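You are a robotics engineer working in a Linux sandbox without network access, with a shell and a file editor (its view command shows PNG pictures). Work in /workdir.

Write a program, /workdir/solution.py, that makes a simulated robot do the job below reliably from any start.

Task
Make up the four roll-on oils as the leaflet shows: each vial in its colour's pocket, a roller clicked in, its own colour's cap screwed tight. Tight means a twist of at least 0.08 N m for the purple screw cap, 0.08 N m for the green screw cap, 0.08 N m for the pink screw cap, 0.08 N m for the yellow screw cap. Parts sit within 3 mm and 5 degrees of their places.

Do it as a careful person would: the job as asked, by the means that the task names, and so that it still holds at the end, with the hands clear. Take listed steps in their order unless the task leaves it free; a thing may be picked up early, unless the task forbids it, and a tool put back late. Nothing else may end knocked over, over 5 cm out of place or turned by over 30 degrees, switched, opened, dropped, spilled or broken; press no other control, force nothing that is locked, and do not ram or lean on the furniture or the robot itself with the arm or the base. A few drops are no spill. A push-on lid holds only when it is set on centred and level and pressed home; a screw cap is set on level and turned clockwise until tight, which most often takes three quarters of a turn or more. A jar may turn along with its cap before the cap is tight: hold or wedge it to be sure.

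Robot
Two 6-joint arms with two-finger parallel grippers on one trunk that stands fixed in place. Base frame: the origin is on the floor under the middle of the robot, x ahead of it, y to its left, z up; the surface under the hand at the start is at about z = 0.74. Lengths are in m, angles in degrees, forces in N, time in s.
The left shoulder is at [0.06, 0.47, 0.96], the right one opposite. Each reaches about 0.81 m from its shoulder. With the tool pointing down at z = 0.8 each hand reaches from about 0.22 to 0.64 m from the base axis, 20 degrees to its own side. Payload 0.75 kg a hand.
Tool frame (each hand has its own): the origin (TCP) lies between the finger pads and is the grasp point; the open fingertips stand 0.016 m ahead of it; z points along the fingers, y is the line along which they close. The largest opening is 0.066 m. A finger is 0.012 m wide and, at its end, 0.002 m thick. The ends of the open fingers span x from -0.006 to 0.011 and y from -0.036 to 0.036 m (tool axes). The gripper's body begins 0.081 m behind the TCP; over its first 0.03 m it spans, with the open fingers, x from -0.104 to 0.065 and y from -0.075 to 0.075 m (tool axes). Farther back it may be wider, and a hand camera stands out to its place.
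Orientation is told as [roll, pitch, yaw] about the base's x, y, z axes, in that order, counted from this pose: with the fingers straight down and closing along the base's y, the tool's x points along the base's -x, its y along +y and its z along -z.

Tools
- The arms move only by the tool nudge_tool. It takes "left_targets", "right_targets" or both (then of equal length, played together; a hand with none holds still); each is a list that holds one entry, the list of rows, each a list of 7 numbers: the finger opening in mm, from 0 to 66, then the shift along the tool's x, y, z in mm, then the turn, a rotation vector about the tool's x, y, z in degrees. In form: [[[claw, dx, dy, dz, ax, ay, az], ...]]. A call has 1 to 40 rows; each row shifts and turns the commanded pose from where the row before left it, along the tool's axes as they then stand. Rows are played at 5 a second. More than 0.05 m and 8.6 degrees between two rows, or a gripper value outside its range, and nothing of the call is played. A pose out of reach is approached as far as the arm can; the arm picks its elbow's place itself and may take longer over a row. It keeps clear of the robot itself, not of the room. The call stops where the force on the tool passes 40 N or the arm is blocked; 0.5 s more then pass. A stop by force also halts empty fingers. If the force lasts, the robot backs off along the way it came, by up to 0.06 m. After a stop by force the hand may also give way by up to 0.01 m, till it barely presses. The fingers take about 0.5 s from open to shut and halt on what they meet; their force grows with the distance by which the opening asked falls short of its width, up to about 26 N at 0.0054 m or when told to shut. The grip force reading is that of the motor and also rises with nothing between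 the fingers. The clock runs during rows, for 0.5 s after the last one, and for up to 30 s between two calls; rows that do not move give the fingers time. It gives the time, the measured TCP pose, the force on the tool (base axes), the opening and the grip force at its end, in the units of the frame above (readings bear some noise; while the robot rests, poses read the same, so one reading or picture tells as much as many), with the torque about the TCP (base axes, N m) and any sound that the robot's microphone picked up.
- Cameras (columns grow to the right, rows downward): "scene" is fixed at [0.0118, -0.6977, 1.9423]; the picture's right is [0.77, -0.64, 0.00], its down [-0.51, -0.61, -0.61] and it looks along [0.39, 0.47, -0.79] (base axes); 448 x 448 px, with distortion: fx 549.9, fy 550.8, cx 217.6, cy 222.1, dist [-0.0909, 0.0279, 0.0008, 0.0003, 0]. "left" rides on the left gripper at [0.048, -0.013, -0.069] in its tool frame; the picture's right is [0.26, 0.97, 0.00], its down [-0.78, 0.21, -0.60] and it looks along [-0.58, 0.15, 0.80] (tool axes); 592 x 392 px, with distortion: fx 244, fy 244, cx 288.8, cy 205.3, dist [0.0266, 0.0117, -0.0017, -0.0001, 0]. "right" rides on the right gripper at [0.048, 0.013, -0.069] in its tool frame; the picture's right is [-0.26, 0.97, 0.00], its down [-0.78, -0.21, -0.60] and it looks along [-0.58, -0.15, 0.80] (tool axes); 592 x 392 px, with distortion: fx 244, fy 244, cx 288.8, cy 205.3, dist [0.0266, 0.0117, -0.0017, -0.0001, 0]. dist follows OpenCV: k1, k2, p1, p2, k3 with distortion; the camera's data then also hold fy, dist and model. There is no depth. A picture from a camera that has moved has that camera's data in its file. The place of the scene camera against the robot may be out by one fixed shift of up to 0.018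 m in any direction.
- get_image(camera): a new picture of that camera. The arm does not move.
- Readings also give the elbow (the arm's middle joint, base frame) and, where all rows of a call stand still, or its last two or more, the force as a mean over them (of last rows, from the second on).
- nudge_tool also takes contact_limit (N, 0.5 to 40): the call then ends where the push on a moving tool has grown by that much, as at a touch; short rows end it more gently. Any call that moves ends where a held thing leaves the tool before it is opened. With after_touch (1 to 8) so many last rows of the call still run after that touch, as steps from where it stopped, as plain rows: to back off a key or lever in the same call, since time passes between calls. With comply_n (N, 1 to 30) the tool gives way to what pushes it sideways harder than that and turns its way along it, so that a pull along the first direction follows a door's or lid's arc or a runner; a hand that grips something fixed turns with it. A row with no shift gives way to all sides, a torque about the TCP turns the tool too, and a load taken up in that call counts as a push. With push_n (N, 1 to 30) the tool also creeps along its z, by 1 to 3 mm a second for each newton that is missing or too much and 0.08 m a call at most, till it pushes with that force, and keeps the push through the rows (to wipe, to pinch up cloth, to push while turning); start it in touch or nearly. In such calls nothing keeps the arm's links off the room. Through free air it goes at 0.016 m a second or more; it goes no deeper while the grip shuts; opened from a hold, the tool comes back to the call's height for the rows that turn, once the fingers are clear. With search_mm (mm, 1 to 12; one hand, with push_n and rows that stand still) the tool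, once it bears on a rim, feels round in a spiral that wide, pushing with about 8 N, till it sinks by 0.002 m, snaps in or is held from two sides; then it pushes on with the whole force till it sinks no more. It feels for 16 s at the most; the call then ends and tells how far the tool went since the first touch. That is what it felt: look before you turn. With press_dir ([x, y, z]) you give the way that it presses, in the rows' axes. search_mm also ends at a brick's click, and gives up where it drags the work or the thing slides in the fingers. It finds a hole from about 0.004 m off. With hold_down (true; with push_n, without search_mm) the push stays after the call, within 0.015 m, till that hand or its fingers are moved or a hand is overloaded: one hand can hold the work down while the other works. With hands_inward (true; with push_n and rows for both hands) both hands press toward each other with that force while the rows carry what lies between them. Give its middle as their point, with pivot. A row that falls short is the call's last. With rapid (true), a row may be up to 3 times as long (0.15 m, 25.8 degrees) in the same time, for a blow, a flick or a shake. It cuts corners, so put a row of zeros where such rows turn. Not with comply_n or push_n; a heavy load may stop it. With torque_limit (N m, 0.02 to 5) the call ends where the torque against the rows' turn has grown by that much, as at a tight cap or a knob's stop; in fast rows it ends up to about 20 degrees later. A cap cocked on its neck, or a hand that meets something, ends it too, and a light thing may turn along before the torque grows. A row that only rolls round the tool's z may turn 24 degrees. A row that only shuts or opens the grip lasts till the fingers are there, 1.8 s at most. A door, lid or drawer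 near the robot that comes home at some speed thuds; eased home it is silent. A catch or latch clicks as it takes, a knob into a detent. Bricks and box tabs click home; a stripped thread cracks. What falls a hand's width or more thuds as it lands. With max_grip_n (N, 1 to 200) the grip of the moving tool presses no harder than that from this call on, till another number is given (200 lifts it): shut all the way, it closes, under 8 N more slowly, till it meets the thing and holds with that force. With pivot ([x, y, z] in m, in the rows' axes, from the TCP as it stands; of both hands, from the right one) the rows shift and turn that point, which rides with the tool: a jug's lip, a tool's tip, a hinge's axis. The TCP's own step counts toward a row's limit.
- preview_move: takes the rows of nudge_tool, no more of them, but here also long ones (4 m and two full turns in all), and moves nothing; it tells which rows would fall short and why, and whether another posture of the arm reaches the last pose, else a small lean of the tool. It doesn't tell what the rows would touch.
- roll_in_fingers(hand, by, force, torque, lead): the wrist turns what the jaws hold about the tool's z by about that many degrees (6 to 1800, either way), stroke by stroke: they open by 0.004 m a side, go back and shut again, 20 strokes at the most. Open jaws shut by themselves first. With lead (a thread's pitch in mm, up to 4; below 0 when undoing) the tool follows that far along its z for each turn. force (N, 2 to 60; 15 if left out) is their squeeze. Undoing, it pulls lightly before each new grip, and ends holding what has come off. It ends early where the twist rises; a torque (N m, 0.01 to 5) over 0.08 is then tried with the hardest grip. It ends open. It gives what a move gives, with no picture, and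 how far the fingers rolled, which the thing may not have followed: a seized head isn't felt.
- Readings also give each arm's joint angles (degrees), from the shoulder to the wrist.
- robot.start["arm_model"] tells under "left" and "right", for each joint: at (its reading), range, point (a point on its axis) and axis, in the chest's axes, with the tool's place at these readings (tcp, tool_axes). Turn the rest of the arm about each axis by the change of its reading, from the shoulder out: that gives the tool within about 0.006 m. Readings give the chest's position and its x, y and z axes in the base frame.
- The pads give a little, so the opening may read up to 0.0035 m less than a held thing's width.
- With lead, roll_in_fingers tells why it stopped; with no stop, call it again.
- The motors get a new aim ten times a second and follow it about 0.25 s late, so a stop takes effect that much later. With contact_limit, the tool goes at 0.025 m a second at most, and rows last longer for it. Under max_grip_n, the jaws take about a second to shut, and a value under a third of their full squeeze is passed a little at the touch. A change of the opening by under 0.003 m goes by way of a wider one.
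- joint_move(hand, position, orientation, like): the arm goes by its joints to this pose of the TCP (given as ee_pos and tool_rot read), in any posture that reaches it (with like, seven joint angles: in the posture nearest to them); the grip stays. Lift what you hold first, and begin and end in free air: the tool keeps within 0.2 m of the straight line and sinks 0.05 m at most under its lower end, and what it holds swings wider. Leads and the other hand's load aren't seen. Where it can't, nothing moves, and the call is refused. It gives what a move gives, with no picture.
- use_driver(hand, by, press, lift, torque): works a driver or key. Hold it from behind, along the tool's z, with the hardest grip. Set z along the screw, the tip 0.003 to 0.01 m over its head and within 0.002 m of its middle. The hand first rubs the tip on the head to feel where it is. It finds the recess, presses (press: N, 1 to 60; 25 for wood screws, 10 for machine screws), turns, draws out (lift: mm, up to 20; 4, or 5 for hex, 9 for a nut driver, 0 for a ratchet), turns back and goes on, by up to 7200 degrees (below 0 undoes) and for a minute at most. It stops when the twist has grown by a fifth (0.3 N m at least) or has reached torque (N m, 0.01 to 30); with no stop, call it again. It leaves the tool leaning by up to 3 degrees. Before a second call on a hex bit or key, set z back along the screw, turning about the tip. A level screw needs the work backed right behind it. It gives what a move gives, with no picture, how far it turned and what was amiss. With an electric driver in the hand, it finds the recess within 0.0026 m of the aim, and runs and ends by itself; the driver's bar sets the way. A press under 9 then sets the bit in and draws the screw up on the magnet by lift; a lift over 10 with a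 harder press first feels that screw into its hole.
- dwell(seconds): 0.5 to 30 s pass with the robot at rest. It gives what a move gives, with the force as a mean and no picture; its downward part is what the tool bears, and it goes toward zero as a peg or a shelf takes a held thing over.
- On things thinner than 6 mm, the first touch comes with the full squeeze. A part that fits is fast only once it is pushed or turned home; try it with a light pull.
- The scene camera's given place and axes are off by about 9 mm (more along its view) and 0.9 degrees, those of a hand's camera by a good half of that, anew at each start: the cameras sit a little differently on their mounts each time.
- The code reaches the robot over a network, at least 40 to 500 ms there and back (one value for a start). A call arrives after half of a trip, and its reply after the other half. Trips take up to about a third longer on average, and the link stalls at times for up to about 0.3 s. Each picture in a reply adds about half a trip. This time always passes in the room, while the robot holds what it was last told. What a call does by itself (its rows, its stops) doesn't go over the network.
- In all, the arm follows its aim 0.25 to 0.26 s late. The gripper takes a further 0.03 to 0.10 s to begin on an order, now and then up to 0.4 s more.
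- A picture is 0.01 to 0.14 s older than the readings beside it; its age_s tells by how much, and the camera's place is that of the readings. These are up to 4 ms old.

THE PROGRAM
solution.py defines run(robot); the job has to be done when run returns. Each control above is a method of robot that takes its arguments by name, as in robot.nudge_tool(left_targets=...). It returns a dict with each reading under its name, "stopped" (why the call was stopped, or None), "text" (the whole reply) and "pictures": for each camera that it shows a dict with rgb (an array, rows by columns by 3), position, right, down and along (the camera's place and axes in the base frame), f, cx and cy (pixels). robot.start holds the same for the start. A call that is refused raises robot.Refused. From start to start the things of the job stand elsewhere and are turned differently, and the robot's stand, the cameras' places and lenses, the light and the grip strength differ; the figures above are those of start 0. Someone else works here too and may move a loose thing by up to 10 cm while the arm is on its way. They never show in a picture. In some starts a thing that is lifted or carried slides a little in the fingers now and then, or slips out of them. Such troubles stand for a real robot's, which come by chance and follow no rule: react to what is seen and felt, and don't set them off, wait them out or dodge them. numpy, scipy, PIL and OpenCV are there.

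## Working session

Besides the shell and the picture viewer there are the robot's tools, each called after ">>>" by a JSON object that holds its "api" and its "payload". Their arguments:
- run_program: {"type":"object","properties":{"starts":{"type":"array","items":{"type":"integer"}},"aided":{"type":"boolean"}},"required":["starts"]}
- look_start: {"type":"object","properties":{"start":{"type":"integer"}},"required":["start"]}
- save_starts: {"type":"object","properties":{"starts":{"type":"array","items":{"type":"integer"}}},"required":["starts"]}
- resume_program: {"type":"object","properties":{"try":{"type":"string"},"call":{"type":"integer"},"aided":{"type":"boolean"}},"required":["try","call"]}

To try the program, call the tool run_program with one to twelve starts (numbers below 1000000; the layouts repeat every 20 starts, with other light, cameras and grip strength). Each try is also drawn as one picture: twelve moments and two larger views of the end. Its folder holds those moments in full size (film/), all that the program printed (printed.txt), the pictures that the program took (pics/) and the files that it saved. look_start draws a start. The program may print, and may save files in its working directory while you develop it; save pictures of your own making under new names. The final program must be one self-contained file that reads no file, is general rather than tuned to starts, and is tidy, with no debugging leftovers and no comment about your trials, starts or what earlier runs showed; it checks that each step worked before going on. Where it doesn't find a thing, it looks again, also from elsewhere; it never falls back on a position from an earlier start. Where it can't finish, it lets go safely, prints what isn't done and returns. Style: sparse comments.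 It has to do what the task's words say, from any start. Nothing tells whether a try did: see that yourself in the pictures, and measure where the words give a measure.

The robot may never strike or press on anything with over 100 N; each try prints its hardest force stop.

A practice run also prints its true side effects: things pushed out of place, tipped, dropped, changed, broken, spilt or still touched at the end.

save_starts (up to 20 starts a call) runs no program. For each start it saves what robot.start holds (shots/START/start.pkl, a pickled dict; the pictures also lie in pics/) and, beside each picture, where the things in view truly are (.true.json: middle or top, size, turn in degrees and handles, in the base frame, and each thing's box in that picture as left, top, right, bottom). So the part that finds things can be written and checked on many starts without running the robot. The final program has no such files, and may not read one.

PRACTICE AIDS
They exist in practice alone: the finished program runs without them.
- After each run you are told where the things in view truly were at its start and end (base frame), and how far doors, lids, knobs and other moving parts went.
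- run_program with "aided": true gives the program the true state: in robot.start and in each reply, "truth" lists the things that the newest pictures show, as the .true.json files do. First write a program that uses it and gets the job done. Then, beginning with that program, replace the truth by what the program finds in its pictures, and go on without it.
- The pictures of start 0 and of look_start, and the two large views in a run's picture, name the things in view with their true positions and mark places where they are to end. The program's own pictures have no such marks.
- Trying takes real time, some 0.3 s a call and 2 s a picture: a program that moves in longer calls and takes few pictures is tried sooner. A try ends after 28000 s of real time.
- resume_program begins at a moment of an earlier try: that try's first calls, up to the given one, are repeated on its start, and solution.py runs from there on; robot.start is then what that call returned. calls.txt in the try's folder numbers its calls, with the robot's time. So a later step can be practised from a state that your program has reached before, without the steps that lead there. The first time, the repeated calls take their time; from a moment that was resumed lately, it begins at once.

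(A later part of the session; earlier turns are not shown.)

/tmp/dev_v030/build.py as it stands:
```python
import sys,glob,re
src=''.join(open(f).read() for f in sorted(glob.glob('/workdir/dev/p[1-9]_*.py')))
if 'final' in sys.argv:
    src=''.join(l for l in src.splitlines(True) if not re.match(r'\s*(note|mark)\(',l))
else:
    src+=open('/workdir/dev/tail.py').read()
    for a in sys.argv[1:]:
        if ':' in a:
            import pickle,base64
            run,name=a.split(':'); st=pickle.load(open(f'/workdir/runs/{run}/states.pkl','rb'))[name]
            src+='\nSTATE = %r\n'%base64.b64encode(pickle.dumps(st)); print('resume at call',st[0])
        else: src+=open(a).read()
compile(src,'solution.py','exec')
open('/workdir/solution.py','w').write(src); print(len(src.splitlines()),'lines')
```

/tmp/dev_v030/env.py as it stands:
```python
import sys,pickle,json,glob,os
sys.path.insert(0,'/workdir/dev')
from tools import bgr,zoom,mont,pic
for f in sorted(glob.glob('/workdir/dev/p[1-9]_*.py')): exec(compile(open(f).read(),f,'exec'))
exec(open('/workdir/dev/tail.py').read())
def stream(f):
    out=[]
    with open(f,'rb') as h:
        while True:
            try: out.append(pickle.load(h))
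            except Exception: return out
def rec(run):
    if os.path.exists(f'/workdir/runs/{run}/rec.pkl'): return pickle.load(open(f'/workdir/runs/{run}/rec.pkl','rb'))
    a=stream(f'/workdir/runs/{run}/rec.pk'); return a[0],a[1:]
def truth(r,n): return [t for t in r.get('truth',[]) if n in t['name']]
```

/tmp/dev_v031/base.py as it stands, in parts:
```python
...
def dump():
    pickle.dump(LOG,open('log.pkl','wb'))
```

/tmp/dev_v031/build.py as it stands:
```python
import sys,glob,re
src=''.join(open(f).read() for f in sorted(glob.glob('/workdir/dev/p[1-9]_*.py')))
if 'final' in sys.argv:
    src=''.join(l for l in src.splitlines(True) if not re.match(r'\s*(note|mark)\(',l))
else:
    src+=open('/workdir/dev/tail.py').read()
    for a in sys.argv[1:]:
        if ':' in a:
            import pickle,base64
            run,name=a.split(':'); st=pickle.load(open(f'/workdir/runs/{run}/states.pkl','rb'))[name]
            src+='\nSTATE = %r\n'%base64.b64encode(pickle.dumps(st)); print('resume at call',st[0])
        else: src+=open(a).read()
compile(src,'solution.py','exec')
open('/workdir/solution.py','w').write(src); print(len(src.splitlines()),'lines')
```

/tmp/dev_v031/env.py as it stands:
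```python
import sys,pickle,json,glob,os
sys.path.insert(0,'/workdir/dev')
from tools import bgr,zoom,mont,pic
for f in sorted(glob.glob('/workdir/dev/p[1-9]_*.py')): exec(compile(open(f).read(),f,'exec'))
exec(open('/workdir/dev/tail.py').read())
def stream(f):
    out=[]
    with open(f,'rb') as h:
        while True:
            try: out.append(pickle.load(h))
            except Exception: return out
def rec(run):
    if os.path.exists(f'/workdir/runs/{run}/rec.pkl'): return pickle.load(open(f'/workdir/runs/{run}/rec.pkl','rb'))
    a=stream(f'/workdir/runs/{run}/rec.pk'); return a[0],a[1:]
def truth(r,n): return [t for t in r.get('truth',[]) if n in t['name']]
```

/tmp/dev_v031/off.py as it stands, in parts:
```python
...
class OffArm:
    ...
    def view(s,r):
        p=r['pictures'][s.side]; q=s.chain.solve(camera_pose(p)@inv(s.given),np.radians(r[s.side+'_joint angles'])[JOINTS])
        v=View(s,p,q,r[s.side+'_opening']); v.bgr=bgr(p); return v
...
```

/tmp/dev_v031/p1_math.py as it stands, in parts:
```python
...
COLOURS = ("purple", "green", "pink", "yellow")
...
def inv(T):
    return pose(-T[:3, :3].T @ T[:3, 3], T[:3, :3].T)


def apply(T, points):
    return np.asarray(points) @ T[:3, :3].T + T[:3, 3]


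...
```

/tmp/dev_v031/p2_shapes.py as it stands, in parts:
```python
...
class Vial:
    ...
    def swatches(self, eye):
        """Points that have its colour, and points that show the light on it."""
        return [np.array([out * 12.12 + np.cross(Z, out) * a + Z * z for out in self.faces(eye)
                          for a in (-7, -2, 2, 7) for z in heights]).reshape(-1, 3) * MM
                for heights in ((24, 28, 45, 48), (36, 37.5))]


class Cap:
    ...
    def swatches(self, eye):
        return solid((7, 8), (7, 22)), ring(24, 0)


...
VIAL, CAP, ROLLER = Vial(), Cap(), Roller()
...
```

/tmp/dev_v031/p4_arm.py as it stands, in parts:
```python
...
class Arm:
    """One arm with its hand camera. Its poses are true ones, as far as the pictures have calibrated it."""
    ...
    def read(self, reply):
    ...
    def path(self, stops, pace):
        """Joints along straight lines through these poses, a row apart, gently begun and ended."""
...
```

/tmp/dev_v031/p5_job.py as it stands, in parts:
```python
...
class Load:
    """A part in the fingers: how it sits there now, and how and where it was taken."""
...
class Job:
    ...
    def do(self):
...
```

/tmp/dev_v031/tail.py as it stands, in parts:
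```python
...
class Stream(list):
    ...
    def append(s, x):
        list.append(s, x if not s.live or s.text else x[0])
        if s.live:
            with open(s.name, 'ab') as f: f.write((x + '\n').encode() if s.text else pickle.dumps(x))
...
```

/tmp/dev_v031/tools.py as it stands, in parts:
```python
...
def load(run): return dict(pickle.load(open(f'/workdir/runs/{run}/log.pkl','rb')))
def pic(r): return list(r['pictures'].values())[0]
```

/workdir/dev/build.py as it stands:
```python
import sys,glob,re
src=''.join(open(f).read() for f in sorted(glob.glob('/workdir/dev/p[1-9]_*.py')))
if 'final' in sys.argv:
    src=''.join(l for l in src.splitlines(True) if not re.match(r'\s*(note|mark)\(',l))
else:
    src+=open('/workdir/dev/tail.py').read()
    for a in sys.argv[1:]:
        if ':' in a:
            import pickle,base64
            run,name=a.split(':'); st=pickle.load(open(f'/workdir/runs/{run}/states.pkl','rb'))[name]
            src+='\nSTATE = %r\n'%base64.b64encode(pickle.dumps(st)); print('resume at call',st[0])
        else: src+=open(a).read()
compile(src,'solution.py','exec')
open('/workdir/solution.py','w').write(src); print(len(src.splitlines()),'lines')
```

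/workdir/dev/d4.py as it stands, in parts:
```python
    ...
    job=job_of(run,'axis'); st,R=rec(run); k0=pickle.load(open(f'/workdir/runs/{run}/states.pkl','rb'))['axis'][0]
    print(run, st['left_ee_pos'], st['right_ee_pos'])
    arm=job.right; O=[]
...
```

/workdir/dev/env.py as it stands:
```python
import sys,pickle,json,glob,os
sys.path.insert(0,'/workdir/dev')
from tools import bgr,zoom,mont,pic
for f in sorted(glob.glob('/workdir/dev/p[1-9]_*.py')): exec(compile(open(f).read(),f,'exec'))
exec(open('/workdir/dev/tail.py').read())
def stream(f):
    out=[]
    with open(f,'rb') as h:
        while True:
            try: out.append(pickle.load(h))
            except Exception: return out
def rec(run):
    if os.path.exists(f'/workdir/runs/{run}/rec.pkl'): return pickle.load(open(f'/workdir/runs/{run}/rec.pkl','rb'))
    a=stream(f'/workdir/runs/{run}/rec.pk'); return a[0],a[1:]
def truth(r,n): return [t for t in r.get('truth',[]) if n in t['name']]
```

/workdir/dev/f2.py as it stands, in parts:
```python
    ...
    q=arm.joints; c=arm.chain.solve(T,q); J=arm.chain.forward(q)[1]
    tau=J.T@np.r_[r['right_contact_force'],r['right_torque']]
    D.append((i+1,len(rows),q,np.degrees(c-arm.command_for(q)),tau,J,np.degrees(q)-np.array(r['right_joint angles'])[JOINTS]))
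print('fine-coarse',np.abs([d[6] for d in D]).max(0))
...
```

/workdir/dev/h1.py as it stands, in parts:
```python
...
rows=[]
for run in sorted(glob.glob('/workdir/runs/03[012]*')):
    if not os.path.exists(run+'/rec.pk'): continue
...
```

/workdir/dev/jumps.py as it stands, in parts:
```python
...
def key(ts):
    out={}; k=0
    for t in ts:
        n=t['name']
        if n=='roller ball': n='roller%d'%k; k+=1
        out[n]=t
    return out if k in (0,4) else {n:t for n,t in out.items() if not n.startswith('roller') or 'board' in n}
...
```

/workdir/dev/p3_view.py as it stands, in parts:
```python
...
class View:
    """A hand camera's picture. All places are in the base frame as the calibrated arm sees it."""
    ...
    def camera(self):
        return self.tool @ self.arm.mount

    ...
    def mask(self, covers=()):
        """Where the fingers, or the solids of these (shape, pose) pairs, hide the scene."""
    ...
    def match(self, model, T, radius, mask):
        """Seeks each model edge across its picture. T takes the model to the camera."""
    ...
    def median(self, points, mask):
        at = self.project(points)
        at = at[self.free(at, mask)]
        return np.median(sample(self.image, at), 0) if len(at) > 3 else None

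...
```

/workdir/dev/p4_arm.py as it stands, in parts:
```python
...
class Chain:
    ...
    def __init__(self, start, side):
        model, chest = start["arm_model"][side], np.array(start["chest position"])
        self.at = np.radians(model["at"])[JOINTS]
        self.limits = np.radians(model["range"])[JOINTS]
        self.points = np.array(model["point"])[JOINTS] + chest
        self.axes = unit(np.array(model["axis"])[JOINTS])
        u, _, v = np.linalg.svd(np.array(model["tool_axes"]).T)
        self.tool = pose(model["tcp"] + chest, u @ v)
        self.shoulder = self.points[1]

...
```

```bash
cd /workdir; awk '{n=$1; if (n==".") n=$2; if (n>=39 && n<=53) print}' runs/032_start56/notes.txt | cut -c1-200; cd dev; python3 - <<'EOF'
from env import *
S,R=rec('032_start56')
for i in (32,33,34,43,47,48,49):
    r=R[i-1][2]; print(i,r['right_ee_pos'],r['right_contact_force'],r['right_joint angles'],r['right_elbow'],'|',r['text'][:200].replace('\n',' / '))
print(S['arm_model']['right']['range'])
import collections
c=collections.Counter()
for run in sorted(glob.glob('/workdir/runs/03[012]*')):
    S,R=rec(os.path.basename(run))
    for i,(n,kw,r) in enumerate(R,1):
        for l in r.get('text','').split('\n'):
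            if not re.match(r'(left|right|time|chest|truth|mean)',l) if (re:=__import__('re')) else 0: c[re.sub(r'[-\d.]+','#',l)[:140]]+=1
for k,v in c.most_common(20): print(v,k)
EOF
```

```text
   39   block 36 258 261 [-1.01  4.12 -0.68 -0.74  0.29  3.34]
   39    calibrate right miss [ 0.39  1.1  -0.34] sd [2.04 0.61 0.6 ] [0.54 0.39 0.23] offsets [ 0.   -0.08 -0.12  3.59 -1.71  1.52]
   39 block at [ 0.35 -0.04] -170 spare 0.01413
   39 drag 0.04449 yellow [ 0.26 -0.12  0.77]
.  40 move right miss [20.02 -8.39  3.28  0.34 -0.1  -2.61] [ 2.73  0.14  0.47 -0.11 -0.27  0.17] [ 1.  1.  1.  1. -1. -1.] [ 0.2  -0.07  0.2  -0.03 -0.24  0.07]
   41   block 36 263 267 [-0.78 -2.84 -0.68 -0.47 -0.51 -0.12]
   41    calibrate right miss [0.64 0.57 0.55] sd [0.97 0.39 0.36] [0.34 0.28 0.15] offsets [ 0.   -0.34  0.16  4.45 -1.84 -0.53]
.  43 move right miss [19.32 -8.01  2.57  0.48 -0.12 -2.65] [ 2.66  0.21  0.21 -0.18  0.07  0.12] [ 1.  1.  1. -1. -1.  1.] [ 0.35 -0.06  0.23 -0.04 -0.25  0.08]
.  44 move right miss [18.02 -8.04  1.09  0.12 -0.15 -2.45] [ 2.43 -0.01  0.29  0.1  -0.09 -0.08] [ 1.  1.  1. -1.  1.  1.] [ 0.5  -0.05  0.24 -0.05 -0.25  0.08]
.  45 move right miss [17.05 -7.06  1.77  0.08 -0.22 -2.24] [ 2.22  0.01  0.4   0.22 -0.24 -0.16] [ 1.  1.  1.  1. -1. -1.] [ 0.65 -0.05  0.26 -0.04 -0.26  0.08]
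.  46 move right miss [15.23 -7.4   0.72  0.25 -0.12 -2.16] [ 2.12  0.11 -0.05 -0.02  0.22 -0.02] [ 1.  1.  1.  1. -1. -1.] [ 0.8  -0.05  0.29 -0.03 -0.27  0.07]
.  47 move right miss [16.68 -4.5   2.15  0.48 -0.34 -1.95] [ 2.07 -0.05  0.58  0.08  0.05  0.07] [ 1.  1. -1. -1.  1. -1.] [ 0.95 -0.04  0.28 -0.03 -0.26  0.07]
.  48 move right miss [22.93 -7.73 12.66  0.68 -0.64 -2.56] [ 2.88  1.37  0.45  0.29 -0.92  0.13] [ 1.  1.  1.  1. -1.  1.] [ 1.   -0.04  0.32 -0.02 -0.25  0.07]
   49 haul [12.04 -6.72  7.99  0.55 -0.18 -2.21] [-10.42  -3.66  -0.  ] [ 0.8  0.4 -0.2]
   50 haul [ 1.94 -7.99 -2.62 -0.59  0.83 -1.42] [-11.15   1.71  -0.  ] [ 1.4  3.  -1.7]
   51 haul [ 0.94 -1.58 -0.08  0.32  0.46 -1.43] [-11.63   2.73  -0.  ] [ 0.6  0.2 -1.9]
.  53 move right miss [13.45 -4.47  2.85  0.46 -0.36 -2.11] [ 1.95  0.11  0.5   0.09 -0.02 -0.23] [-1. -1. -1. -1.  1.  1.] [ 1.   -0.04  0.32 -0.02 -0.25  0.07]
32 [0.2888, -0.0758, 0.776] [15.8, -1.9, 20.4] [60.9, 34.3, 0.0, 97.2, -3.3, 44.8, -1.6] [0.1643, -0.2781, 1.1741] | time: 59.5 / left_ee_pos: [0.3799, 0.3296, 0.9537] / left_tool_rot: [0.0, -0.5, -20.1] / left_contact_force: [0.4, -0.6, -0.1] / left_mean force: [0.03, -0.03, -0.44] / left_torque: [-0.03, 0.03, -0.03] / left_op
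33 [0.2791, -0.0733, 0.7767] [19.5, -5.0, 18.4] [62.2, 33.9, 0.0, 97.8, -3.4, 44.8, -1.6] [0.1613, -0.2773, 1.1765] | time: 61.0 / left_ee_pos: [0.3799, 0.3296, 0.9537] / left_tool_rot: [0.0, -0.5, -20.1] / left_contact_force: [-0.6, -0.6, -0.5] / left_torque: [0.0, -0.01, -0.02] / left_opening: 0.0663 / left_gripper_force: 0.0 / 
34 [0.2617, -0.0655, 0.7761] [11.8, -0.2, 16.4] [64.3, 33.9, 0.0, 98.1, -2.5, 44.6, -1.3] [0.1544, -0.2748, 1.1774] | time: 63.0 / left_ee_pos: [0.3799, 0.3295, 0.9537] / left_tool_rot: [0.0, -0.5, -20.1] / left_contact_force: [0.2, 0.2, 0.6] / left_mean force: [0.01, 0.12, -0.09] / left_torque: [0.0, 0.0, 0.02] / left_opening: 
43 [0.2967, -0.0829, 0.7917] [-1.1, -1.3, -0.5] [60.0, 32.7, 0.0, 96.5, -4.3, 48.4, 0.4] [0.166, -0.285, 1.1771] | time: 82.6 / left_ee_pos: [0.3799, 0.3294, 0.9538] / left_tool_rot: [0.0, -0.5, -20.1] / left_contact_force: [0.3, 0.6, 0.2] / left_torque: [0.03, -0.05, -0.01] / left_opening: 0.0663 / left_gripper_force: 0.1 / le
47 [0.2942, -0.0793, 0.7913] [0.8, 2.1, -0.8] [60.5, 33.0, 0.0, 96.0, -4.5, 48.5, 0.4] [0.164, -0.2848, 1.1802] | time: 92.8 / left_ee_pos: [0.3798, 0.3296, 0.9539] / left_tool_rot: [0.0, -0.5, -20.1] / left_contact_force: [-0.1, -0.1, -0.9] / left_torque: [0.01, -0.01, 0.0] / left_opening: 0.0663 / left_gripper_force: 0.0 / l
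48 [0.3003, -0.082, 0.7818] [0.3, -6.5, 14.1] [59.7, 34.1, 0.0, 96.3, -4.7, 46.8, 0.3] [0.1699, -0.2821, 1.174] | time: 95.8 / left_ee_pos: [0.3798, 0.3297, 0.9538] / left_tool_rot: [0.0, -0.5, -20.1] / left_contact_force: [0.3, 0.4, 1.1] / left_torque: [0.0, 0.05, 0.0] / left_opening: 0.0663 / left_gripper_force: 0.1 / left_j
49 [0.2832, -0.1117, 0.7772] [0.8, 0.4, -0.2] [59.5, 30.1, 0.0, 105.2, -4.3, 42.2, 0.7] [0.1636, -0.2962, 1.1911] | time: 98.1 / left_ee_pos: [0.3798, 0.3297, 0.9537] / left_tool_rot: [0.0, -0.5, -20.1] / left_contact_force: [0.2, 0.3, -0.2] / left_mean force: [-0.08, -0.38, 0.1] / left_torque: [0.01, 0.01, 0.0] / left_opening
[[-175.0, 175.0], [-104.0, 70.0], [0.0, 0.0], [2.0, 178.0], [-175.0, 175.0], [-105.0, 126.0], [-175.0, 175.0]]
1732 taken
46 heard: snap
```

```bash
cd /workdir; awk '{n=$1; if (n==".") n=$2; if (n>=368 && n<=432) print}' runs/032_start51/notes.txt | grep -v -e calibrate -e 'block 60' | cut -c1-260; cd dev; python3 - <<'EOF'
from env import *
S,R=rec('032_start51')
for i in range(392,414):
    n,kw,r=R[i-1]; print(i,n,r.get('right_ee_pos'),r.get('right_contact_force'),r.get('right_opening'),[(t['centre'],t['tilt']) for t in truth(r,'lavender')],[(t['centre'],t['yaw']) for t in truth(r,'purple')])
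EOF
```

```text
. 368 move right miss [ 1.25  0.22  0.81  0.08 -0.39  0.04] [ 0.01  0.11 -0.02 -0.04  0.31  0.07] [ 0. -1. -1.  0.  1.  0.] [ 0.06 -0.03  0.14 -0.05 -0.1   0.19]
  369   held 40 40  [-0.04 -0.02 -0.29 -0.24  0.25 -0.06] 0.0217 purple s[529, -419, 784]/-82/0
. 370 move right miss [ 0.   -1.72 -2.86 -0.28  0.19 -0.13] [ 0.1   0.03 -0.61  0.03  0.24 -0.03] [ 1.  1. -1. -1. -1. -1.] [ 0.06  0.01  0.13 -0.06 -0.    0.21]
  371   held 40 40  [-0.05 -0.03  0.06  0.06 -0.07  0.03] 0.0217 purple s[428, -29, 881]/-38/1
  371   block 36 113 126 [ 0.04 -2.05  0.33 -0.52  0.46  0.31]
  371   seated purple 54 69 [-0.14  0.21 -0.16  0.22  0.13  0.07]
  371 over 0.045 [16.6  21.39 -2.06  0.15 -0.3  -0.03] purple s[428, -29, 881]/-38/1
. 372 move right miss [ 0.16  0.23 -0.28  0.06 -0.09  0.01] [-0.01  0.01 -0.06  0.03  0.16 -0.01] [-1. -1.  1.  1. -1. -1.] [ 0.09  0.01 -0.02 -0.06  0.05  0.21]
  373   held 39 40  [-0.11 -0.04  0.07  0.12 -0.14  0.02] 0.0217 lavender[411, -50, 788]/-153/0 purple s[411, -49, 866]/-38/1 roller b[411, -50, 827]/-38/0
  373   block 36 134 154 [-0.54 -0.16  0.03  0.36  0.17  0.18]
  373   seated purple 72 82 [ 0.02  0.15  0.01 -0.24  0.26  0.15]
  373 over 0.028 [-0.62  0.45 -0.58 -0.28 -0.36  0.17] lavender[411, -50, 788]/-153/0 purple s[411, -49, 866]/-38/1 roller b[411, -50, 827]/-38/0
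. 374 move right miss [-1.26 -1.   -0.87 -0.34  0.09 -0.24] [-0.09  0.07 -0.3   0.15 -0.09 -0.36] [-1.  1.  1.  1. -1. -1.] [ 0.09  0.01 -0.04 -0.05  0.1   0.2 ]
  375   held 35 40  [ 0.2   0.08 -0.06 -0.13  0.33  0.02] 0.0217 lavender[411, -50, 788]/-153/0 purple s[409, -50, 855]/-38/1 roller b[411, -50, 827]/-38/0
  375   block 36 120 141 [ 0.16  0.21 -0.24  0.24 -0.03 -0.24]
  375   seated purple 68 78 [ 0.04  0.1   0.06 -0.39  0.17  0.4 ]
  375 over 0.017 [-2.01 -0.28 -0.59 -0.69  0.47 -0.24] lavender[411, -50, 788]/-153/0 purple s[409, -50, 855]/-38/1 roller b[411, -50, 827]/-38/0
. 376 move right miss [ 0.1   0.94 -0.14  0.05 -0.15 -0.11] [-0.09 -0.09  0.14  0.09  0.09 -0.22] [-1. -1.  1.  1. -1. -1.] [ 0.06  0.03 -0.13 -0.    0.08  0.1 ]
. 377 move right miss [-0.51 -0.54  1.51  0.1   0.05  0.04] [ 0.03  0.32 -0.3  -0.11  0.03  0.1 ] [-1.  1.  1.  1. -1. -1.] [ 0.03  0.01 -0.09  0.02  0.1   0.03]
  377 on [-0.51 -0.54 -4.49  0.1   0.05  0.04] [ 0.2 -0.1  0.4] lavender[410, -50, 788]/-153/0 purple s[410, -50, 834]/-38/0 roller b[410, -50, 827]/-38/0
  379 checkpoint ('screw_cap379', 379)
. 381 move right miss [ 1.18 -0.88 -0.56 -0.06 -0.09 -0.19] [ 0.12 -0.05 -0.01  0.11  0.07 -0.1 ] [-1. -1.  1. -1. -1. -1.] [0. 0. 0. 0. 0. 0.]
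  382   block 36 158 209 [-1.01 -0.44  0.26 -0.35  0.03 -0.34]
  382   cap on 84 86 [ 0.15  0.19 67.43  0.58 -0.01] lavender[410, -50, 788]/-153/0 purple s[410, -50, 834]/-38/0 roller b[410, -50, 827]/-38/0
. 383 move right miss [ 0.72  0.91 -0.59 -0.03 -0.02 -0.03] [-0.01 -0.33  0.51  0.04 -0.19 -0.06] [ 1.  1. -1. -1.  1. -1.] [0. 0. 0. 0. 0. 0.]
. 384 move right miss [ 0.42 -0.09 -0.98 -0.03  0.08 -0.04] [ 0.06 -0.18  0.14 -0.04 -0.04  0.03] [-1. -1.  1.  1. -1. -1.] [-0.   -0.1   0.15  0.01 -0.06 -0.02]
. 385 move right miss [-0.28  0.3  -1.38 -0.03  0.08 -0.04] [-0.03 -0.17  0.05 -0.04  0.04 -0.05] [ 1. -1.  1. -1. -1.  1.] [ 0.01 -0.15  0.19 -0.   -0.07 -0.01]
. 386 move right miss [ 0.02 -0.5  -0.19 -0.13 -0.02  0.06] [-0.    0.   -0.05  0.1  -0.04  0.03] [-1. -1.  1. -1.  1. -1.] [ 0.   -0.2   0.21 -0.02 -0.05 -0.02]
  393 stroke 264 [ 0.    0.   -0.   -0.01  0.01  0.01  0.    0.03] 0.0215 lavender[411, -50, 788]/-155/0 purple s[411, -50, 832]/59/0 roller b[411, -50, 827]/-41/0
. 397 move right miss [-1.44 -0.83 -4.27 -0.44  0.57 -0.04] [-0.   -0.52  0.14 -0.17 -0.32  0.01] [ 1.  1.  1. -1. -1. -1.] [ 0.   -0.2   0.19  0.02 -0.07 -0.01]
  398   block 36 144 202 [0.2  0.02 0.48 0.27 0.29 0.03]
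  398   cap on 86 86 [ 0.09 -0.08 65.21  0.11 -0.06] lavender[411, -50, 788]/-155/0 purple s[411, -50, 832]/59/0 roller b[411, -50, 827]/-41/0
. 399 move right miss [ 0.44  0.96  1.43  0.44 -0.1   0.13] [ 0.05  0.19 -0.07 -0.21  0.29  0.24] [-1. -1. -1.  1. -1. -1.] [ 0.   -0.2   0.19  0.02 -0.07 -0.01]
. 400 move right miss [-0.07 -0.03  1.32 -0.07  0.1  -0.26] [ 0.01  0.01  0.24 -0.03 -0.37 -0.24] [ 1.  1. -1. -1.  1.  1.] [ 0.02 -0.14  0.17 -0.05  0.02  0.06]
. 401 move right miss [ 0.13 -0.54 -1.98 -0.37  0.09  0.04] [-0.01 -0.34  0.26  0.17 -0.25 -0.03] [ 1.  1.  1. -1. -1. -1.] [ 0.02 -0.14  0.24 -0.06 -0.09 -0.02]
. 402 move right miss [-0.37 -0.75 -1.28 -0.06 -0.11  0.03] [-0.03  0.12 -0.48  0.13  0.38 -0.03] [-1. -1.  1.  1. -1. -1.] [ 0.01 -0.24  0.32 -0.01 -0.17 -0.02]
. 403 move right miss [-1.67 -1.35 -1.87 -0.27  0.29  0.03] [-0.03  0.04 -0.45 -0.05  0.02  0.02] [-1.  1. -1.  1.  1. -1.] [ 0.01 -0.21  0.18  0.03 -0.05 -0.03]
  410 stroke 264 [ 0.    0.    0.04  0.07 -0.02  0.02 -0.02 -0.04] 0.0217 lavender[411, -49, 793]/-154/3 purple s[411, -47, 835]/156/3 roller b[411, -47, 831]/-40/3
. 414 move right miss [-2.11 -1.08 -5.76 -0.38  0.38 -0.09] [-0.08 -0.35 -0.48 -0.06  0.3  -0.15] [ 1.  1.  1. -1. -1. -1.] [-0.   -0.2   0.04  0.02 -0.05 -0.03]
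  415   block 36 146 198 [-0.24 -0.38  0.17  0.1   0.16  0.12]
  415   cap on 83 86 [ 0.18 -0.04 63.15  0.03  0.1 ] lavender[411, -50, 788]/-153/0 purple s[411, -50, 830]/156/0 roller b[411, -50, 827]/-39/0
. 416 move right miss [-0.3   1.98  2.16  0.28 -0.18 -0.08] [-0.14  0.11  0.22 -0.04  0.   -0.2 ] [-1. -1. -1.  1.  1. -1.] [-0.   -0.2   0.04  0.02 -0.05 -0.03]
. 417 move right miss [ 0.6   1.69 -0.33  0.08  0.02 -0.17] [-0.04 -0.38  0.66 -0.07 -0.23 -0.2 ] [-1.  1.  1. -1.  0. -1.] [-0.04 -0.16  0.11  0.01 -0.05 -0.09]
. 418 move right miss [ 1.2   0.69 -0.93  0.18  0.02 -0.08] [ 0.1  -0.27  0.32 -0.13  0.07  0.06] [-1. -1.  1. -1. -1. -1.] [-0.05 -0.25  0.26 -0.01 -0.1  -0.13]
. 419 move right miss [-0.01 -0.93 -0.93  0.08 -0.09 -0.08] [ 0.06  0.2  -0.56  0.02  0.48 -0.03] [ 1. -1.  1. -1.  1.  1.] [-0.02 -0.33  0.36 -0.05 -0.08 -0.12]
. 420 move right miss [ 1.2  -0.21  0.56  0.19 -0.19  0.32] [ 0.1   0.12 -0.11  0.02  0.26  0.42] [ 1.  1. -1.  1.  1. -1.] [-0.01 -0.28  0.21 -0.05  0.05 -0.12]
392 nudge_tool [0.4107, -0.0491, 0.8416] [2.3, 2.0, -0.4] 0.0215 [([0.411, -0.05, 0.788], 0)] [([0.41, -0.05, 0.833], 103.0)]
393 nudge_tool [0.4105, -0.0494, 0.8408] [-1.7, -2.6, -0.4] 0.0215 [([0.411, -0.05, 0.788], 0)] [([0.411, -0.05, 0.832], 59.0)]
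394 nudge_tool [0.4106, -0.0495, 0.8409] [1.3, 2.1, 0.5] 0.0215 [([0.411, -0.05, 0.788], 0)] [([0.411, -0.05, 0.832], 58.0)]
395 nudge_tool [0.4103, -0.0492, 0.8409] [1.2, 0.8, -0.3] 0.0357 [([0.411, -0.05, 0.788], 0)] [([0.411, -0.05, 0.832], 59.0)]
396 nudge_tool [0.4081, -0.0508, 0.8339] [-2.1, -1.9, 1.7] 0.0399 [([0.411, -0.05, 0.788], 0)] [([0.411, -0.05, 0.832], 59.0)]
397 nudge_tool [0.4082, -0.0503, 0.8349] [-0.1, -2.2, -0.9] 0.0399 [([0.411, -0.05, 0.788], 0)] [([0.411, -0.05, 0.832], 59.0)]
398 get_image None None None [([0.411, -0.05, 0.788], 0)] [([0.411, -0.05, 0.832], 59.0)]
399 nudge_tool [0.4105, -0.0488, 0.8407] [0.6, 1.7, -0.5] 0.0399 [([0.411, -0.05, 0.788], 0)] [([0.411, -0.05, 0.832], 59.0)]
400 nudge_tool [0.41, -0.0498, 0.8406] [-1.1, -1.5, -1.7] 0.0399 [([0.411, -0.05, 0.788], 0)] [([0.411, -0.05, 0.832], 59.0)]
401 nudge_tool [0.4102, -0.0503, 0.8373] [0.4, 1.1, -0.3] 0.0399 [([0.411, -0.05, 0.788], 0)] [([0.411, -0.05, 0.832], 59.0)]
402 nudge_tool [0.4097, -0.0505, 0.838] [0.4, 0.7, -1.0] 0.0399 [([0.411, -0.05, 0.788], 0)] [([0.411, -0.05, 0.832], 59.0)]
403 nudge_tool [0.4084, -0.0511, 0.8374] [-1.1, -2.5, -1.8] 0.0399 [([0.411, -0.05, 0.788], 0)] [([0.411, -0.05, 0.832], 59.0)]
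404 nudge_tool [0.4088, -0.0509, 0.8377] [0.8, 1.2, 0.0] 0.0219 [([0.411, -0.051, 0.788], 2)] [([0.412, -0.052, 0.832], 60.0)]
405 nudge_tool [0.4078, -0.0494, 0.8385] [-1.5, 0.2, -0.2] 0.0219 [([0.41, -0.051, 0.79], 2)] [([0.41, -0.053, 0.833], 17.0)]
406 nudge_tool [0.4088, -0.0489, 0.8386] [-0.2, 1.6, -0.3] 0.0218 [([0.41, -0.052, 0.79], 2)] [([0.409, -0.053, 0.833], -28.0)]
407 nudge_tool [0.4095, -0.0485, 0.841] [0.0, 0.2, -1.8] 0.0218 [([0.409, -0.051, 0.793], 3)] [([0.407, -0.052, 0.835], -72.0)]
408 nudge_tool [0.4098, -0.0484, 0.841] [1.6, 1.0, -0.5] 0.0218 [([0.409, -0.05, 0.793], 3)] [([0.407, -0.05, 0.835], -117.0)]
409 nudge_tool [0.4103, -0.0484, 0.8406] [2.4, 2.9, 1.0] 0.0218 [([0.41, -0.049, 0.793], 3)] [([0.408, -0.047, 0.835], -160.0)]
410 nudge_tool [0.4112, -0.0486, 0.8401] [2.1, 1.7, -0.8] 0.0217 [([0.411, -0.049, 0.793], 3)] [([0.411, -0.047, 0.835], 156.0)]
411 nudge_tool [0.4115, -0.0486, 0.8416] [-2.8, -3.6, -1.8] 0.0217 [([0.411, -0.049, 0.795], 3)] [([0.411, -0.047, 0.836], 155.0)]
412 nudge_tool [0.412, -0.0487, 0.842] [-0.6, -0.5, -0.4] 0.0358 [([0.411, -0.05, 0.788], 0)] [([0.411, -0.05, 0.83], 156.0)]
413 nudge_tool [0.4085, -0.0503, 0.8335] [-1.7, -1.6, -0.3] 0.0397 [([0.411, -0.05, 0.788], 0)] [([0.411, -0.05, 0.83], 156.0)]
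```

```bash
cd /workdir; grep -h -E 'RETRY|TROUBLE' runs/03[12]*/notes.txt | cut -c6-60 | sed 's/\[.*//' | sort | uniq -c | sort -rn | head -20; echo rollers; grep -h ' in \[' runs/03[12]*/notes.txt | grep roller | awk '{print}' | sed 's/.* in \[//; s/\].*//' | awk '{printf "%s,%s,%s  ", $1,$2,$3} END {print ""}'; echo press; grep -h ' press ' runs/03[12]*/notes.txt | awk '{print $3}' | sort | uniq -c; echo caps; grep -h ' on \[' runs/03[12]*/notes.txt | sed 's/.* on \[//; s/\].*//' | awk '{printf "%s,%s,%s  ", $1,$2,$3} END {print ""}'; python3 - <<'EOF'
import re,glob,numpy as np
M=[]
for f in glob.glob('runs/03[12]*/notes.txt'):
    for l in open(f):
        if ' move ' in l:
            a=re.findall(r'\[(.*?)\]',l); M.append((np.abs(np.array(a[1].split(),float)).max(),np.linalg.norm(np.array(a[0].split(),float)[:2]),f[5:16],l[:130]))
print(len(M),np.percentile([m[0] for m in M],[50,90,99,100]),np.percentile([m[1] for m in M],[50,90,99,100]))
for m in sorted(M,key=lambda m:-m[1]):
    if m[1]>4.5 and '56' not in m[2]: print(m[2],m[3])
EOF
grep -h SLID runs/03[12]*/notes.txt | cut -c1-150
```

```text
     14  RETRY vial
     10  TROUBLE put_cap the right arm cannot reach 
      8  TROUBLE put_vial the pink vial is no longer where it w
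      7  TROUBLE screw_cap the block is not to be seen rose oil
      3  TROUBLE screw_cap the block is not to be seen lavender
      2  RETRY roller
      1  TROUBLE put_vial the yellow vial does not go into its 
      1  TROUBLE put_vial the purple vial does not go into its 
      1  TROUBLE put_vial the pink vial does not go into its po
      1  TROUBLE put_vial the green vial does not go into its p
      1  TROUBLE put_cap the purple cap has been moved 
rollers
-0.15,0.29,1.99  -0.55,0.27,2.23  0.,-0.2,1.84  -0.96,-0.64,1.34  -0.56,-0.43,2.28  -0.69,-0.32,2.56  -0.29,-0.37,2.33  0.16,0.42,1.65  0.51,-0.19,0.81  0.92,-1.29,1.35  -0.3,0.45,2.2  -0.88,0.37,2.48  -0.43,-0.33,1.36  0.32,-0.49,1.78  0.46,0.27,1.42  0.03,0.53,1.89  0.01,-0.75,2.05  0.24,-0.16,2.4  -0.02,-0.38,1.55  2.61,3.22,9.82  -0.27,-0.53,1.95  0.63,0.09,2.57  -0.45,-0.43,2.38  -0.47,0.22,2.62  -0.45,-0.08,1.63  0.19,1.21,7.24  -0.61,-0.77,1.62  0.38,-0.47,2.58  -0.4,-0.32,1.98  -0.91,-1.03,2.52  0.55,-0.55,2.34  -0.74,-0.23,2.18  
press
     18 14
     28 8
caps
-0.16,-1.46,-4.95  1.17,0.46,-4.48  0.52,-0.08,-4.63  0.4,0.19,-5.3  0.52,1.08,-4.16  0.02,0.54,-4.12  0.56,1.28,-3.58  -0.99,-0.05,-4.27  0.63,-0.46,-3.8  0.5,0.36,-3.85  0.68,-0.18,-4.81  0.09,0.49,-4.48  -0.51,-0.54,-4.49  0.97,-0.12,-4.61  0.47,0.05,-4.75  -0.25,-0.06,-5.19  0.32,0.32,-4.45  -0.08,-0.63,-4.48  -0.05,-0.22,-4.68  0.29,-0.05,-4.01  -0.19,0.51,-4.68  -0.08,0.03,-4.58  1.11,0.71,-4.76  -0.82,0.66,-4.16  -0.05,-0.19,-3.81  0.27,1.51,-3.77  0.27,-0.08,-4.32  
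1962 [0.29   0.55   1.9439 2.96  ] [ 0.95399141  2.07506385 15.26917127 24.19788834]
032_start58 .  36 move right miss [ 5.76  2.    3.38  0.33 -0.14 -0.37] [ 0.5  -0.41  1.26 -0.12 -0.5   0.18] [-1. -1.  1.  1. -1. -1.] [ 0.  
   57   held 45 116 SLID 101 113 [ 1.06 -0.07  3.07 -0.1  -1.77 -0.31] 0.0231 mint oil[549, 300, 802]/-89/2
  177   held 27 49 SLID 37 55 [-1.   -0.24  1.19  0.39  4.42  0.03] 0.014 lavender[403, -40, 788]/-151/0 roller b[407, -39, 871]/-50/1
  268   held 37 57 SLID 48 55 [ 0.62 -0.07  3.21  0.33 -0.71 -0.05] 0.0128 roller b[636, -322, 784]/-98/0
   94   held 43 74 SLID 65 80 [ 2.    0.73 -1.14 -1.22  3.98 -0.26] 0.0232 lemon oi[272, -134, 803]/-144/3
  103   held 40 74 SLID 70 88 [ 2.72  0.94 -1.94 -1.43  5.97 -0.63] 0.0232 lemon oi[273, -134, 803]/-144/4
   59   held 36 106 SLID 74 105 [1.1  0.15 2.78 0.12 0.06 0.95] 0.0231 mint oil[347, -44, 860]/-153/0
  220   held 35 105 SLID 81 106 [ 0.98  0.17  3.58  0.01 -0.48  0.37] 0.0228 lavender[411, -49, 822]/-151/0
  345   held 33 47 SLID 46 52 [-0.44 -0.17  0.18 -0.07  2.82 -0.04] 0.0137 lemon oi[267, -124, 788]/-153/0 roller b[267, -119, 873]/-40/0
   77   held 32 62 SLID 53 67 [ 2.67 -0.07 -2.22  0.14  5.5  -0.51] 0.0227 mint oil[356, -51, 802]/-163/4
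   89   held 21 67 SLID 48 67 [ 2.48  0.08 -3.11 -0.65  5.53 -0.64] 0.023 mint oil[356, -52, 803]/-163/5
  172   held 34 69 SLID 49 70 [ 3.09 -0.07 -2.4   0.25  5.28 -0.35] 0.0232 rose oil[304, -67, 802]/-163/4
  183   held 34 71 SLID 48 70 [ 3.3   0.21 -3.39 -0.39  6.31 -0.33] 0.0232 rose oil[305, -67, 803]/-163/6
  195   held 17 68 SLID 45 69 [ 3.    0.28 -3.52 -0.38  7.02  0.02] 0.0232 rose oil[304, -68, 803]/-163/7
  318   held 30 54 SLID 44 53 [ 0.16 -0.16 -0.89 -1.12  2.84  0.24] 0.014 lemon oi[251, -79, 788]/-163/0 roller b[252, -72, 873]/-32/1
  168   held 27 49 SLID 39 55 [-0.72 -0.14  0.71 -0.72  4.03  0.08] 0.0136 lavender[410, -43, 788]/-145/0 roller b[418, -43, 872]/-36/1
  239   held 33 48 SLID 42 50 [-0.76 -0.5   4.55 -0.44  0.19  0.03] 0.0127 roller b[620, -371, 784]/-87/1
  125   held 42 113 SLID 102 114 [ 0.6   0.11  3.32 -0.39 -1.42 -0.61] 0.023 mint oil[369, -21, 859]/-169/1
  219   held 41 111 SLID 92 111 [ 0.59  0.07  2.47 -0.17 -0.8  -0.19] 0.0227 lavender[424, -9, 860]/-168/0
   95   held 36 74 SLID 73 85 [ 2.32  0.04 -1.8  -0.15  4.42 -0.29] 0.023 mint oil[360, -79, 805]/-153/3
  304   held 32 51 SLID 44 53 [ 0.13 -0.11  3.14  0.28 -1.14 -0.01] 0.0128 roller b[604, -313, 787]/-86/0
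```

```bash
cd /workdir/dev; ls; grep -l v1.pkl *.py; cat > replay.py <<'EOF'
"""replay.py SRC RUN...: replays recorded runs through the code that made them and stores every marked view."""
import sys,glob,pickle,os,copy
src=sys.argv[1]
sys.path.insert(0,'/workdir/dev')
for f in sorted(glob.glob(src+'/p[1-9]_*.py')): exec(compile(open(f).read(),f,'exec'))
exec(open('/workdir/dev/tail.py').read())
def stream(f):
    out=[]
    with open(f,'rb') as h:
        while True:
            try: out.append(pickle.load(h))
            except Exception: return out
class Done(BaseException): pass
class Replay:
    class Refused(Exception): pass
    def __init__(s,a): s.start,s.R,s.i=a[0],a[1:],0
    def __getattr__(s,name):
        def call(**kw):
            if s.i>=len(s.R) or s.R[s.i][0]!=name: raise Done
            s.i+=1; return s.R[s.i-1][2]
        return call
for run in sys.argv[2:]:
    robot=Replay(stream(f'/workdir/runs/{run}/rec.pk')); job=Job(robot); out=[]
    def mark(view,title,items,mask):
        a=view.arm
        out.append(copy.deepcopy(dict(run=run,i=robot.i,side=a.side,title=title,items=[(type(s).__name__,T) for s,T in items],offsets=a.offsets,mount=a.mount,white=a.white,doubt=a.doubt,joints=view.joints,opening=view.opening,block=job.block,vials=job.vials,rollers=job.rollers,tight=job.tight,caps=job.caps,load=job.load and (type(job.load.shape).__name__,job.load.held))))
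    checkpoint=lambda *a:None
    try: job.do()
    except Done: print('diverged')
    print(run,robot.i,len(robot.R),len(out)); pickle.dump(out,open(f'/workdir/my/views_{run}.pkl','wb'))
EOF
(python3 replay.py /tmp/dev_v031 031_start41 032_start49 032_start51 032_start52 | grep start0 -e 03 -e diverged &  python3 replay.py /tmp/dev_v031 031_start46 032_start54 032_start56 032_start58 | grep -e 03 -e diverged; wait) 2>&1 | tail -20
```

```text
a1.py
a2.py
a3.py
a4.py
a5.py
a6.py
a7.py
a8.py
a9.py
b1.py
b2.py
b3.py
b4.py
b5.py
b6.py
b7.py
b8.py
base.py
build.py
c1.py
c2.py
c3.py
c4.py
c5.py
d1.py
d2.py
d3.py
d4.py
d5.py
e1.py
e2.py
e3.py
e4.py
e5.py
env.py
f1.py
f2.py
f3.py
fit0.py
g1.py
g2.py
g3.py
g4.py
g5.py
g6.py
g7.py
h1.py
jumps.py
kin.py
mk.py
mont.py
off.py
old_p5.txt
p1_math.py
p2_shapes.py
p3_view.py
p4_arm.py
p5_job.py
replay.py
shapefit.py
tail.py
tools.py
views.py
x1.py
x2.py
x3.py
x4.py
x5.py
x6.py
x7.py
x8.py
views.py
grep: start0: No such file or directory
031_start46 636 636 207
032_start54 624 624 215
the right arm cannot reach [ 0.45 -0.03  0.9 ]
the right arm cannot reach [ 0.45 -0.03  0.9 ]
the right arm cannot reach [ 0.45 -0.03  0.9 ]
032_start56 663 663 213
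032_start58 560 560 222
Exception ignored on flushing sys.stdout:
BrokenPipeError: [Errno 32] Broken pipe
```

```bash
cd /workdir/dev; ls ../my/views_*; sed -i "s/compile(src,/compile(src,/" build.py; (python3 replay.py /tmp/dev_v031 031_start41 032_start49 > /tmp/r1.txt &  python3 replay.py /tmp/dev_v031 032_start51 032_start52 > /tmp/r2.txt; wait); grep -h -e ^03 -e diverged /tmp/r1.txt /tmp/r2.txt
cat > views.py <<'EOF'
from env import *
import functools,env
env.mark=lambda *a:None
V=[d for f in sorted(glob.glob('/workdir/my/views_*.pkl')) for d in pickle.load(open(f,'rb'))]
SH={'Vial':VIAL,'Cap':CAP,'Roller':ROLLER}
@functools.lru_cache(1)
def R_(run): return rec(run)
class Dummy: pass
def reply(d): return R_(d['run'])[1][d['i']-1][2]
def view(d):
    S,R=R_(d['run']); r=Dummy(); r.start=S; a=Arm(r,d['side']); a.offsets,a.mount,a.white,a.doubt=d['offsets'],d['mount'],d['white'],d['doubt']; a.calibrated_at=d['joints']
    return View(a,pic(R[d['i']-1][2]),d['joints'],d['opening'])
def job_for(d,v):
    j=Job.__new__(Job); j.block=d['block']; j.load=None; j.vials,j.rollers,j.tight,j.caps=d['vials'],d['rollers'],d['tight'],dict(d['caps']); j.troubles=0
    if d['load']: j.load=Load(v.arm,SH[d['load'][0]],np.eye(4)); j.load.held=d['load'][1]
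    return j
NAMES={'lavender':'purple','mint':'green','rose':'pink','lemon':'yellow'}
def true_colour(d,kind,T):
    ts=truth(reply(d),{'Vial':'vial','Cap':'screw cap','Roller':'roller ball'}[kind])
    if not ts: return None,1
    t=min(ts,key=lambda t:np.linalg.norm(np.array(t['centre'])[:2]-T[:2,3])); n=t['name'].split()[0]
    return NAMES.get(n,n),np.linalg.norm(np.array(t['centre'])[:2]-T[:2,3])
EOF
cat > h2.py <<'EOF'
from views import *
out=[]
for d in V:
    if d['title'].split()[0] not in ('choose','vial','cap','held') or d['title']=='cap on': continue
    for kind,T in d['items']:
        if kind=='Roller': continue
        if d['title']=='held' and T[1,3]>-.25 and T[1,3]<.12: continue
        c,e=true_colour(d,kind,T)
        if e>.025: continue
        v=view(d); sh=SH[kind]; mask=v.mask()
        paint,back=(apply(T,p) for p in sh.swatches(apply(inv(T),v.camera[:3,3])))
        rgb,light=v.median(paint,mask),v.median(back,mask|v.mask([(sh,T)]*(sh is CAP)))
        if rgb is None or light is None: continue
        out.append((kind,c,d['run'],d['i'],d['title'],np.linalg.norm(T[:3,3]-v.camera[:3,3]),rgb,light))
pickle.dump(out,open('/workdir/my/colours.pkl','wb'))
for kind in ('Vial','Cap'):
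  for c in COLOURS:
    for far in (1,0):
      x=[o for o in out if o[:2]==(kind,c) and (o[4]=='choose')==far]; P=np.array([o[6] for o in x]); L=np.array([o[7] for o in x])
      print(kind,c,'far' if far else 'near',len(x),'rgb',P.min(0).round(),P.max(0).round(),'light',L.min(0).round(),L.max(0).round(),'ratio',(P/L).min(0),np.median(P/L,0),(P/L).max(0))
EOF
python3 h2.py
```

```text
../my/views_031_start41.pkl
../my/views_031_start46.pkl
../my/views_032_start49.pkl
../my/views_032_start51.pkl
../my/views_032_start52.pkl
../my/views_032_start54.pkl
../my/views_032_start56.pkl
../my/views_032_start58.pkl
031_start41 642 642 207
032_start49 662 662 232
032_start51 714 714 239
032_start52 504 504 174
Vial purple far 35 rgb [79. 56. 91.] [200. 152. 214.] light [114.  91. 128.] [251. 233. 259.] ratio [0.49 0.31 0.61] [0.6  0.49 0.7 ] [0.8  0.72 0.89]
Vial purple near 32 rgb [61. 34. 69.] [126.  92. 187.] light [138. 129. 109.] [215. 240. 259.] ratio [0.43 0.26 0.61] [0.48 0.3  0.66] [0.62 0.42 0.89]
Vial green far 9 rgb [42. 84. 27.] [ 78. 144.  80.] light [151. 142.  92.] [215. 229. 224.] ratio [0.26 0.54 0.25] [0.34 0.59 0.3 ] [0.37 0.63 0.36]
Vial green near 36 rgb [29. 67. 16.] [ 70. 153.  74.] light [150. 131.  97.] [226. 248. 255.] ratio [0.18 0.49 0.17] [0.22 0.55 0.21] [0.31 0.64 0.29]
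Vial pink far 21 rgb [152.  82.  88.] [216. 150. 187.] light [171. 149. 126.] [224. 231. 248.] ratio [0.85 0.55 0.66] [0.89 0.6  0.7 ] [0.97 0.7  0.79]
Vial pink near 32 rgb [144.  75.  78.] [218. 154. 195.] light [144. 129. 106.] [221. 246. 263.] ratio [0.88 0.51 0.65] [0.92 0.56 0.69] [1.07 0.69 0.88]
Vial yellow far 14 rgb [150. 141.  20.] [223. 191.  82.] light [168. 168. 113.] [240. 221. 174.] ratio [0.89 0.81 0.18] [0.91 0.84 0.28] [0.95 0.91 0.49]
Vial yellow near 36 rgb [129.  96.   5.] [218. 194.  31.] light [143. 124.  96.] [223. 238. 248.] ratio [0.9  0.76 0.05] [0.93 0.81 0.07] [1.09 0.99 0.13]
Cap purple far 23 rgb [ 77.  50. 125.] [149.  98. 178.] light [101.  93.  68.] [181. 157. 115.] ratio [0.76 0.54 1.49] [0.82 0.61 1.58] [0.83 0.63 1.82]
Cap purple near 65 rgb [56. 36. 90.] [141.  91. 183.] light [102.  94.  72.] [179. 156. 117.] ratio [0.49 0.33 0.97] [0.64 0.45 1.2 ] [0.81 0.61 1.73]
Cap green far 38 rgb [30. 78. 30.] [ 83. 145.  89.] light [78. 77. 54.] [179. 159. 120.] ratio [0.29 0.63 0.38] [0.4  0.95 0.71] [0.49 1.05 0.78]
Cap green near 29 rgb [11. 37. 13.] [ 49. 117.  57.] light [79. 75. 45.] [161. 139. 106.] ratio [0.12 0.4  0.17] [0.28 0.74 0.4 ] [0.36 0.91 0.57]
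Cap pink far 10 rgb [129.  82. 115.] [225. 156. 198.] light [96. 87. 62.] [173. 162. 123.] ratio [1.2  0.9  1.61] [1.34 1.   1.7 ] [1.46 1.09 1.91]
Cap pink near 28 rgb [117.  69.  99.] [227. 149. 189.] light [113. 102.  68.] [174. 160. 124.] ratio [0.99 0.61 1.07] [1.2  0.87 1.45] [1.4  1.04 1.79]
Cap yellow far 29 rgb [142. 136.  16.] [246. 212.  53.] light [93. 87. 61.] [175. 151. 108.] ratio [1.32 1.32 0.23] [1.42 1.4  0.4 ] [1.56 1.56 0.5 ]
Cap yellow near 28 rgb [108.  85.   6.] [214. 179.  27.] light [86. 69. 39.] [165. 155. 110.] ratio [0.94 0.86 0.11] [1.17 1.13 0.18] [1.5  1.51 0.31]
```

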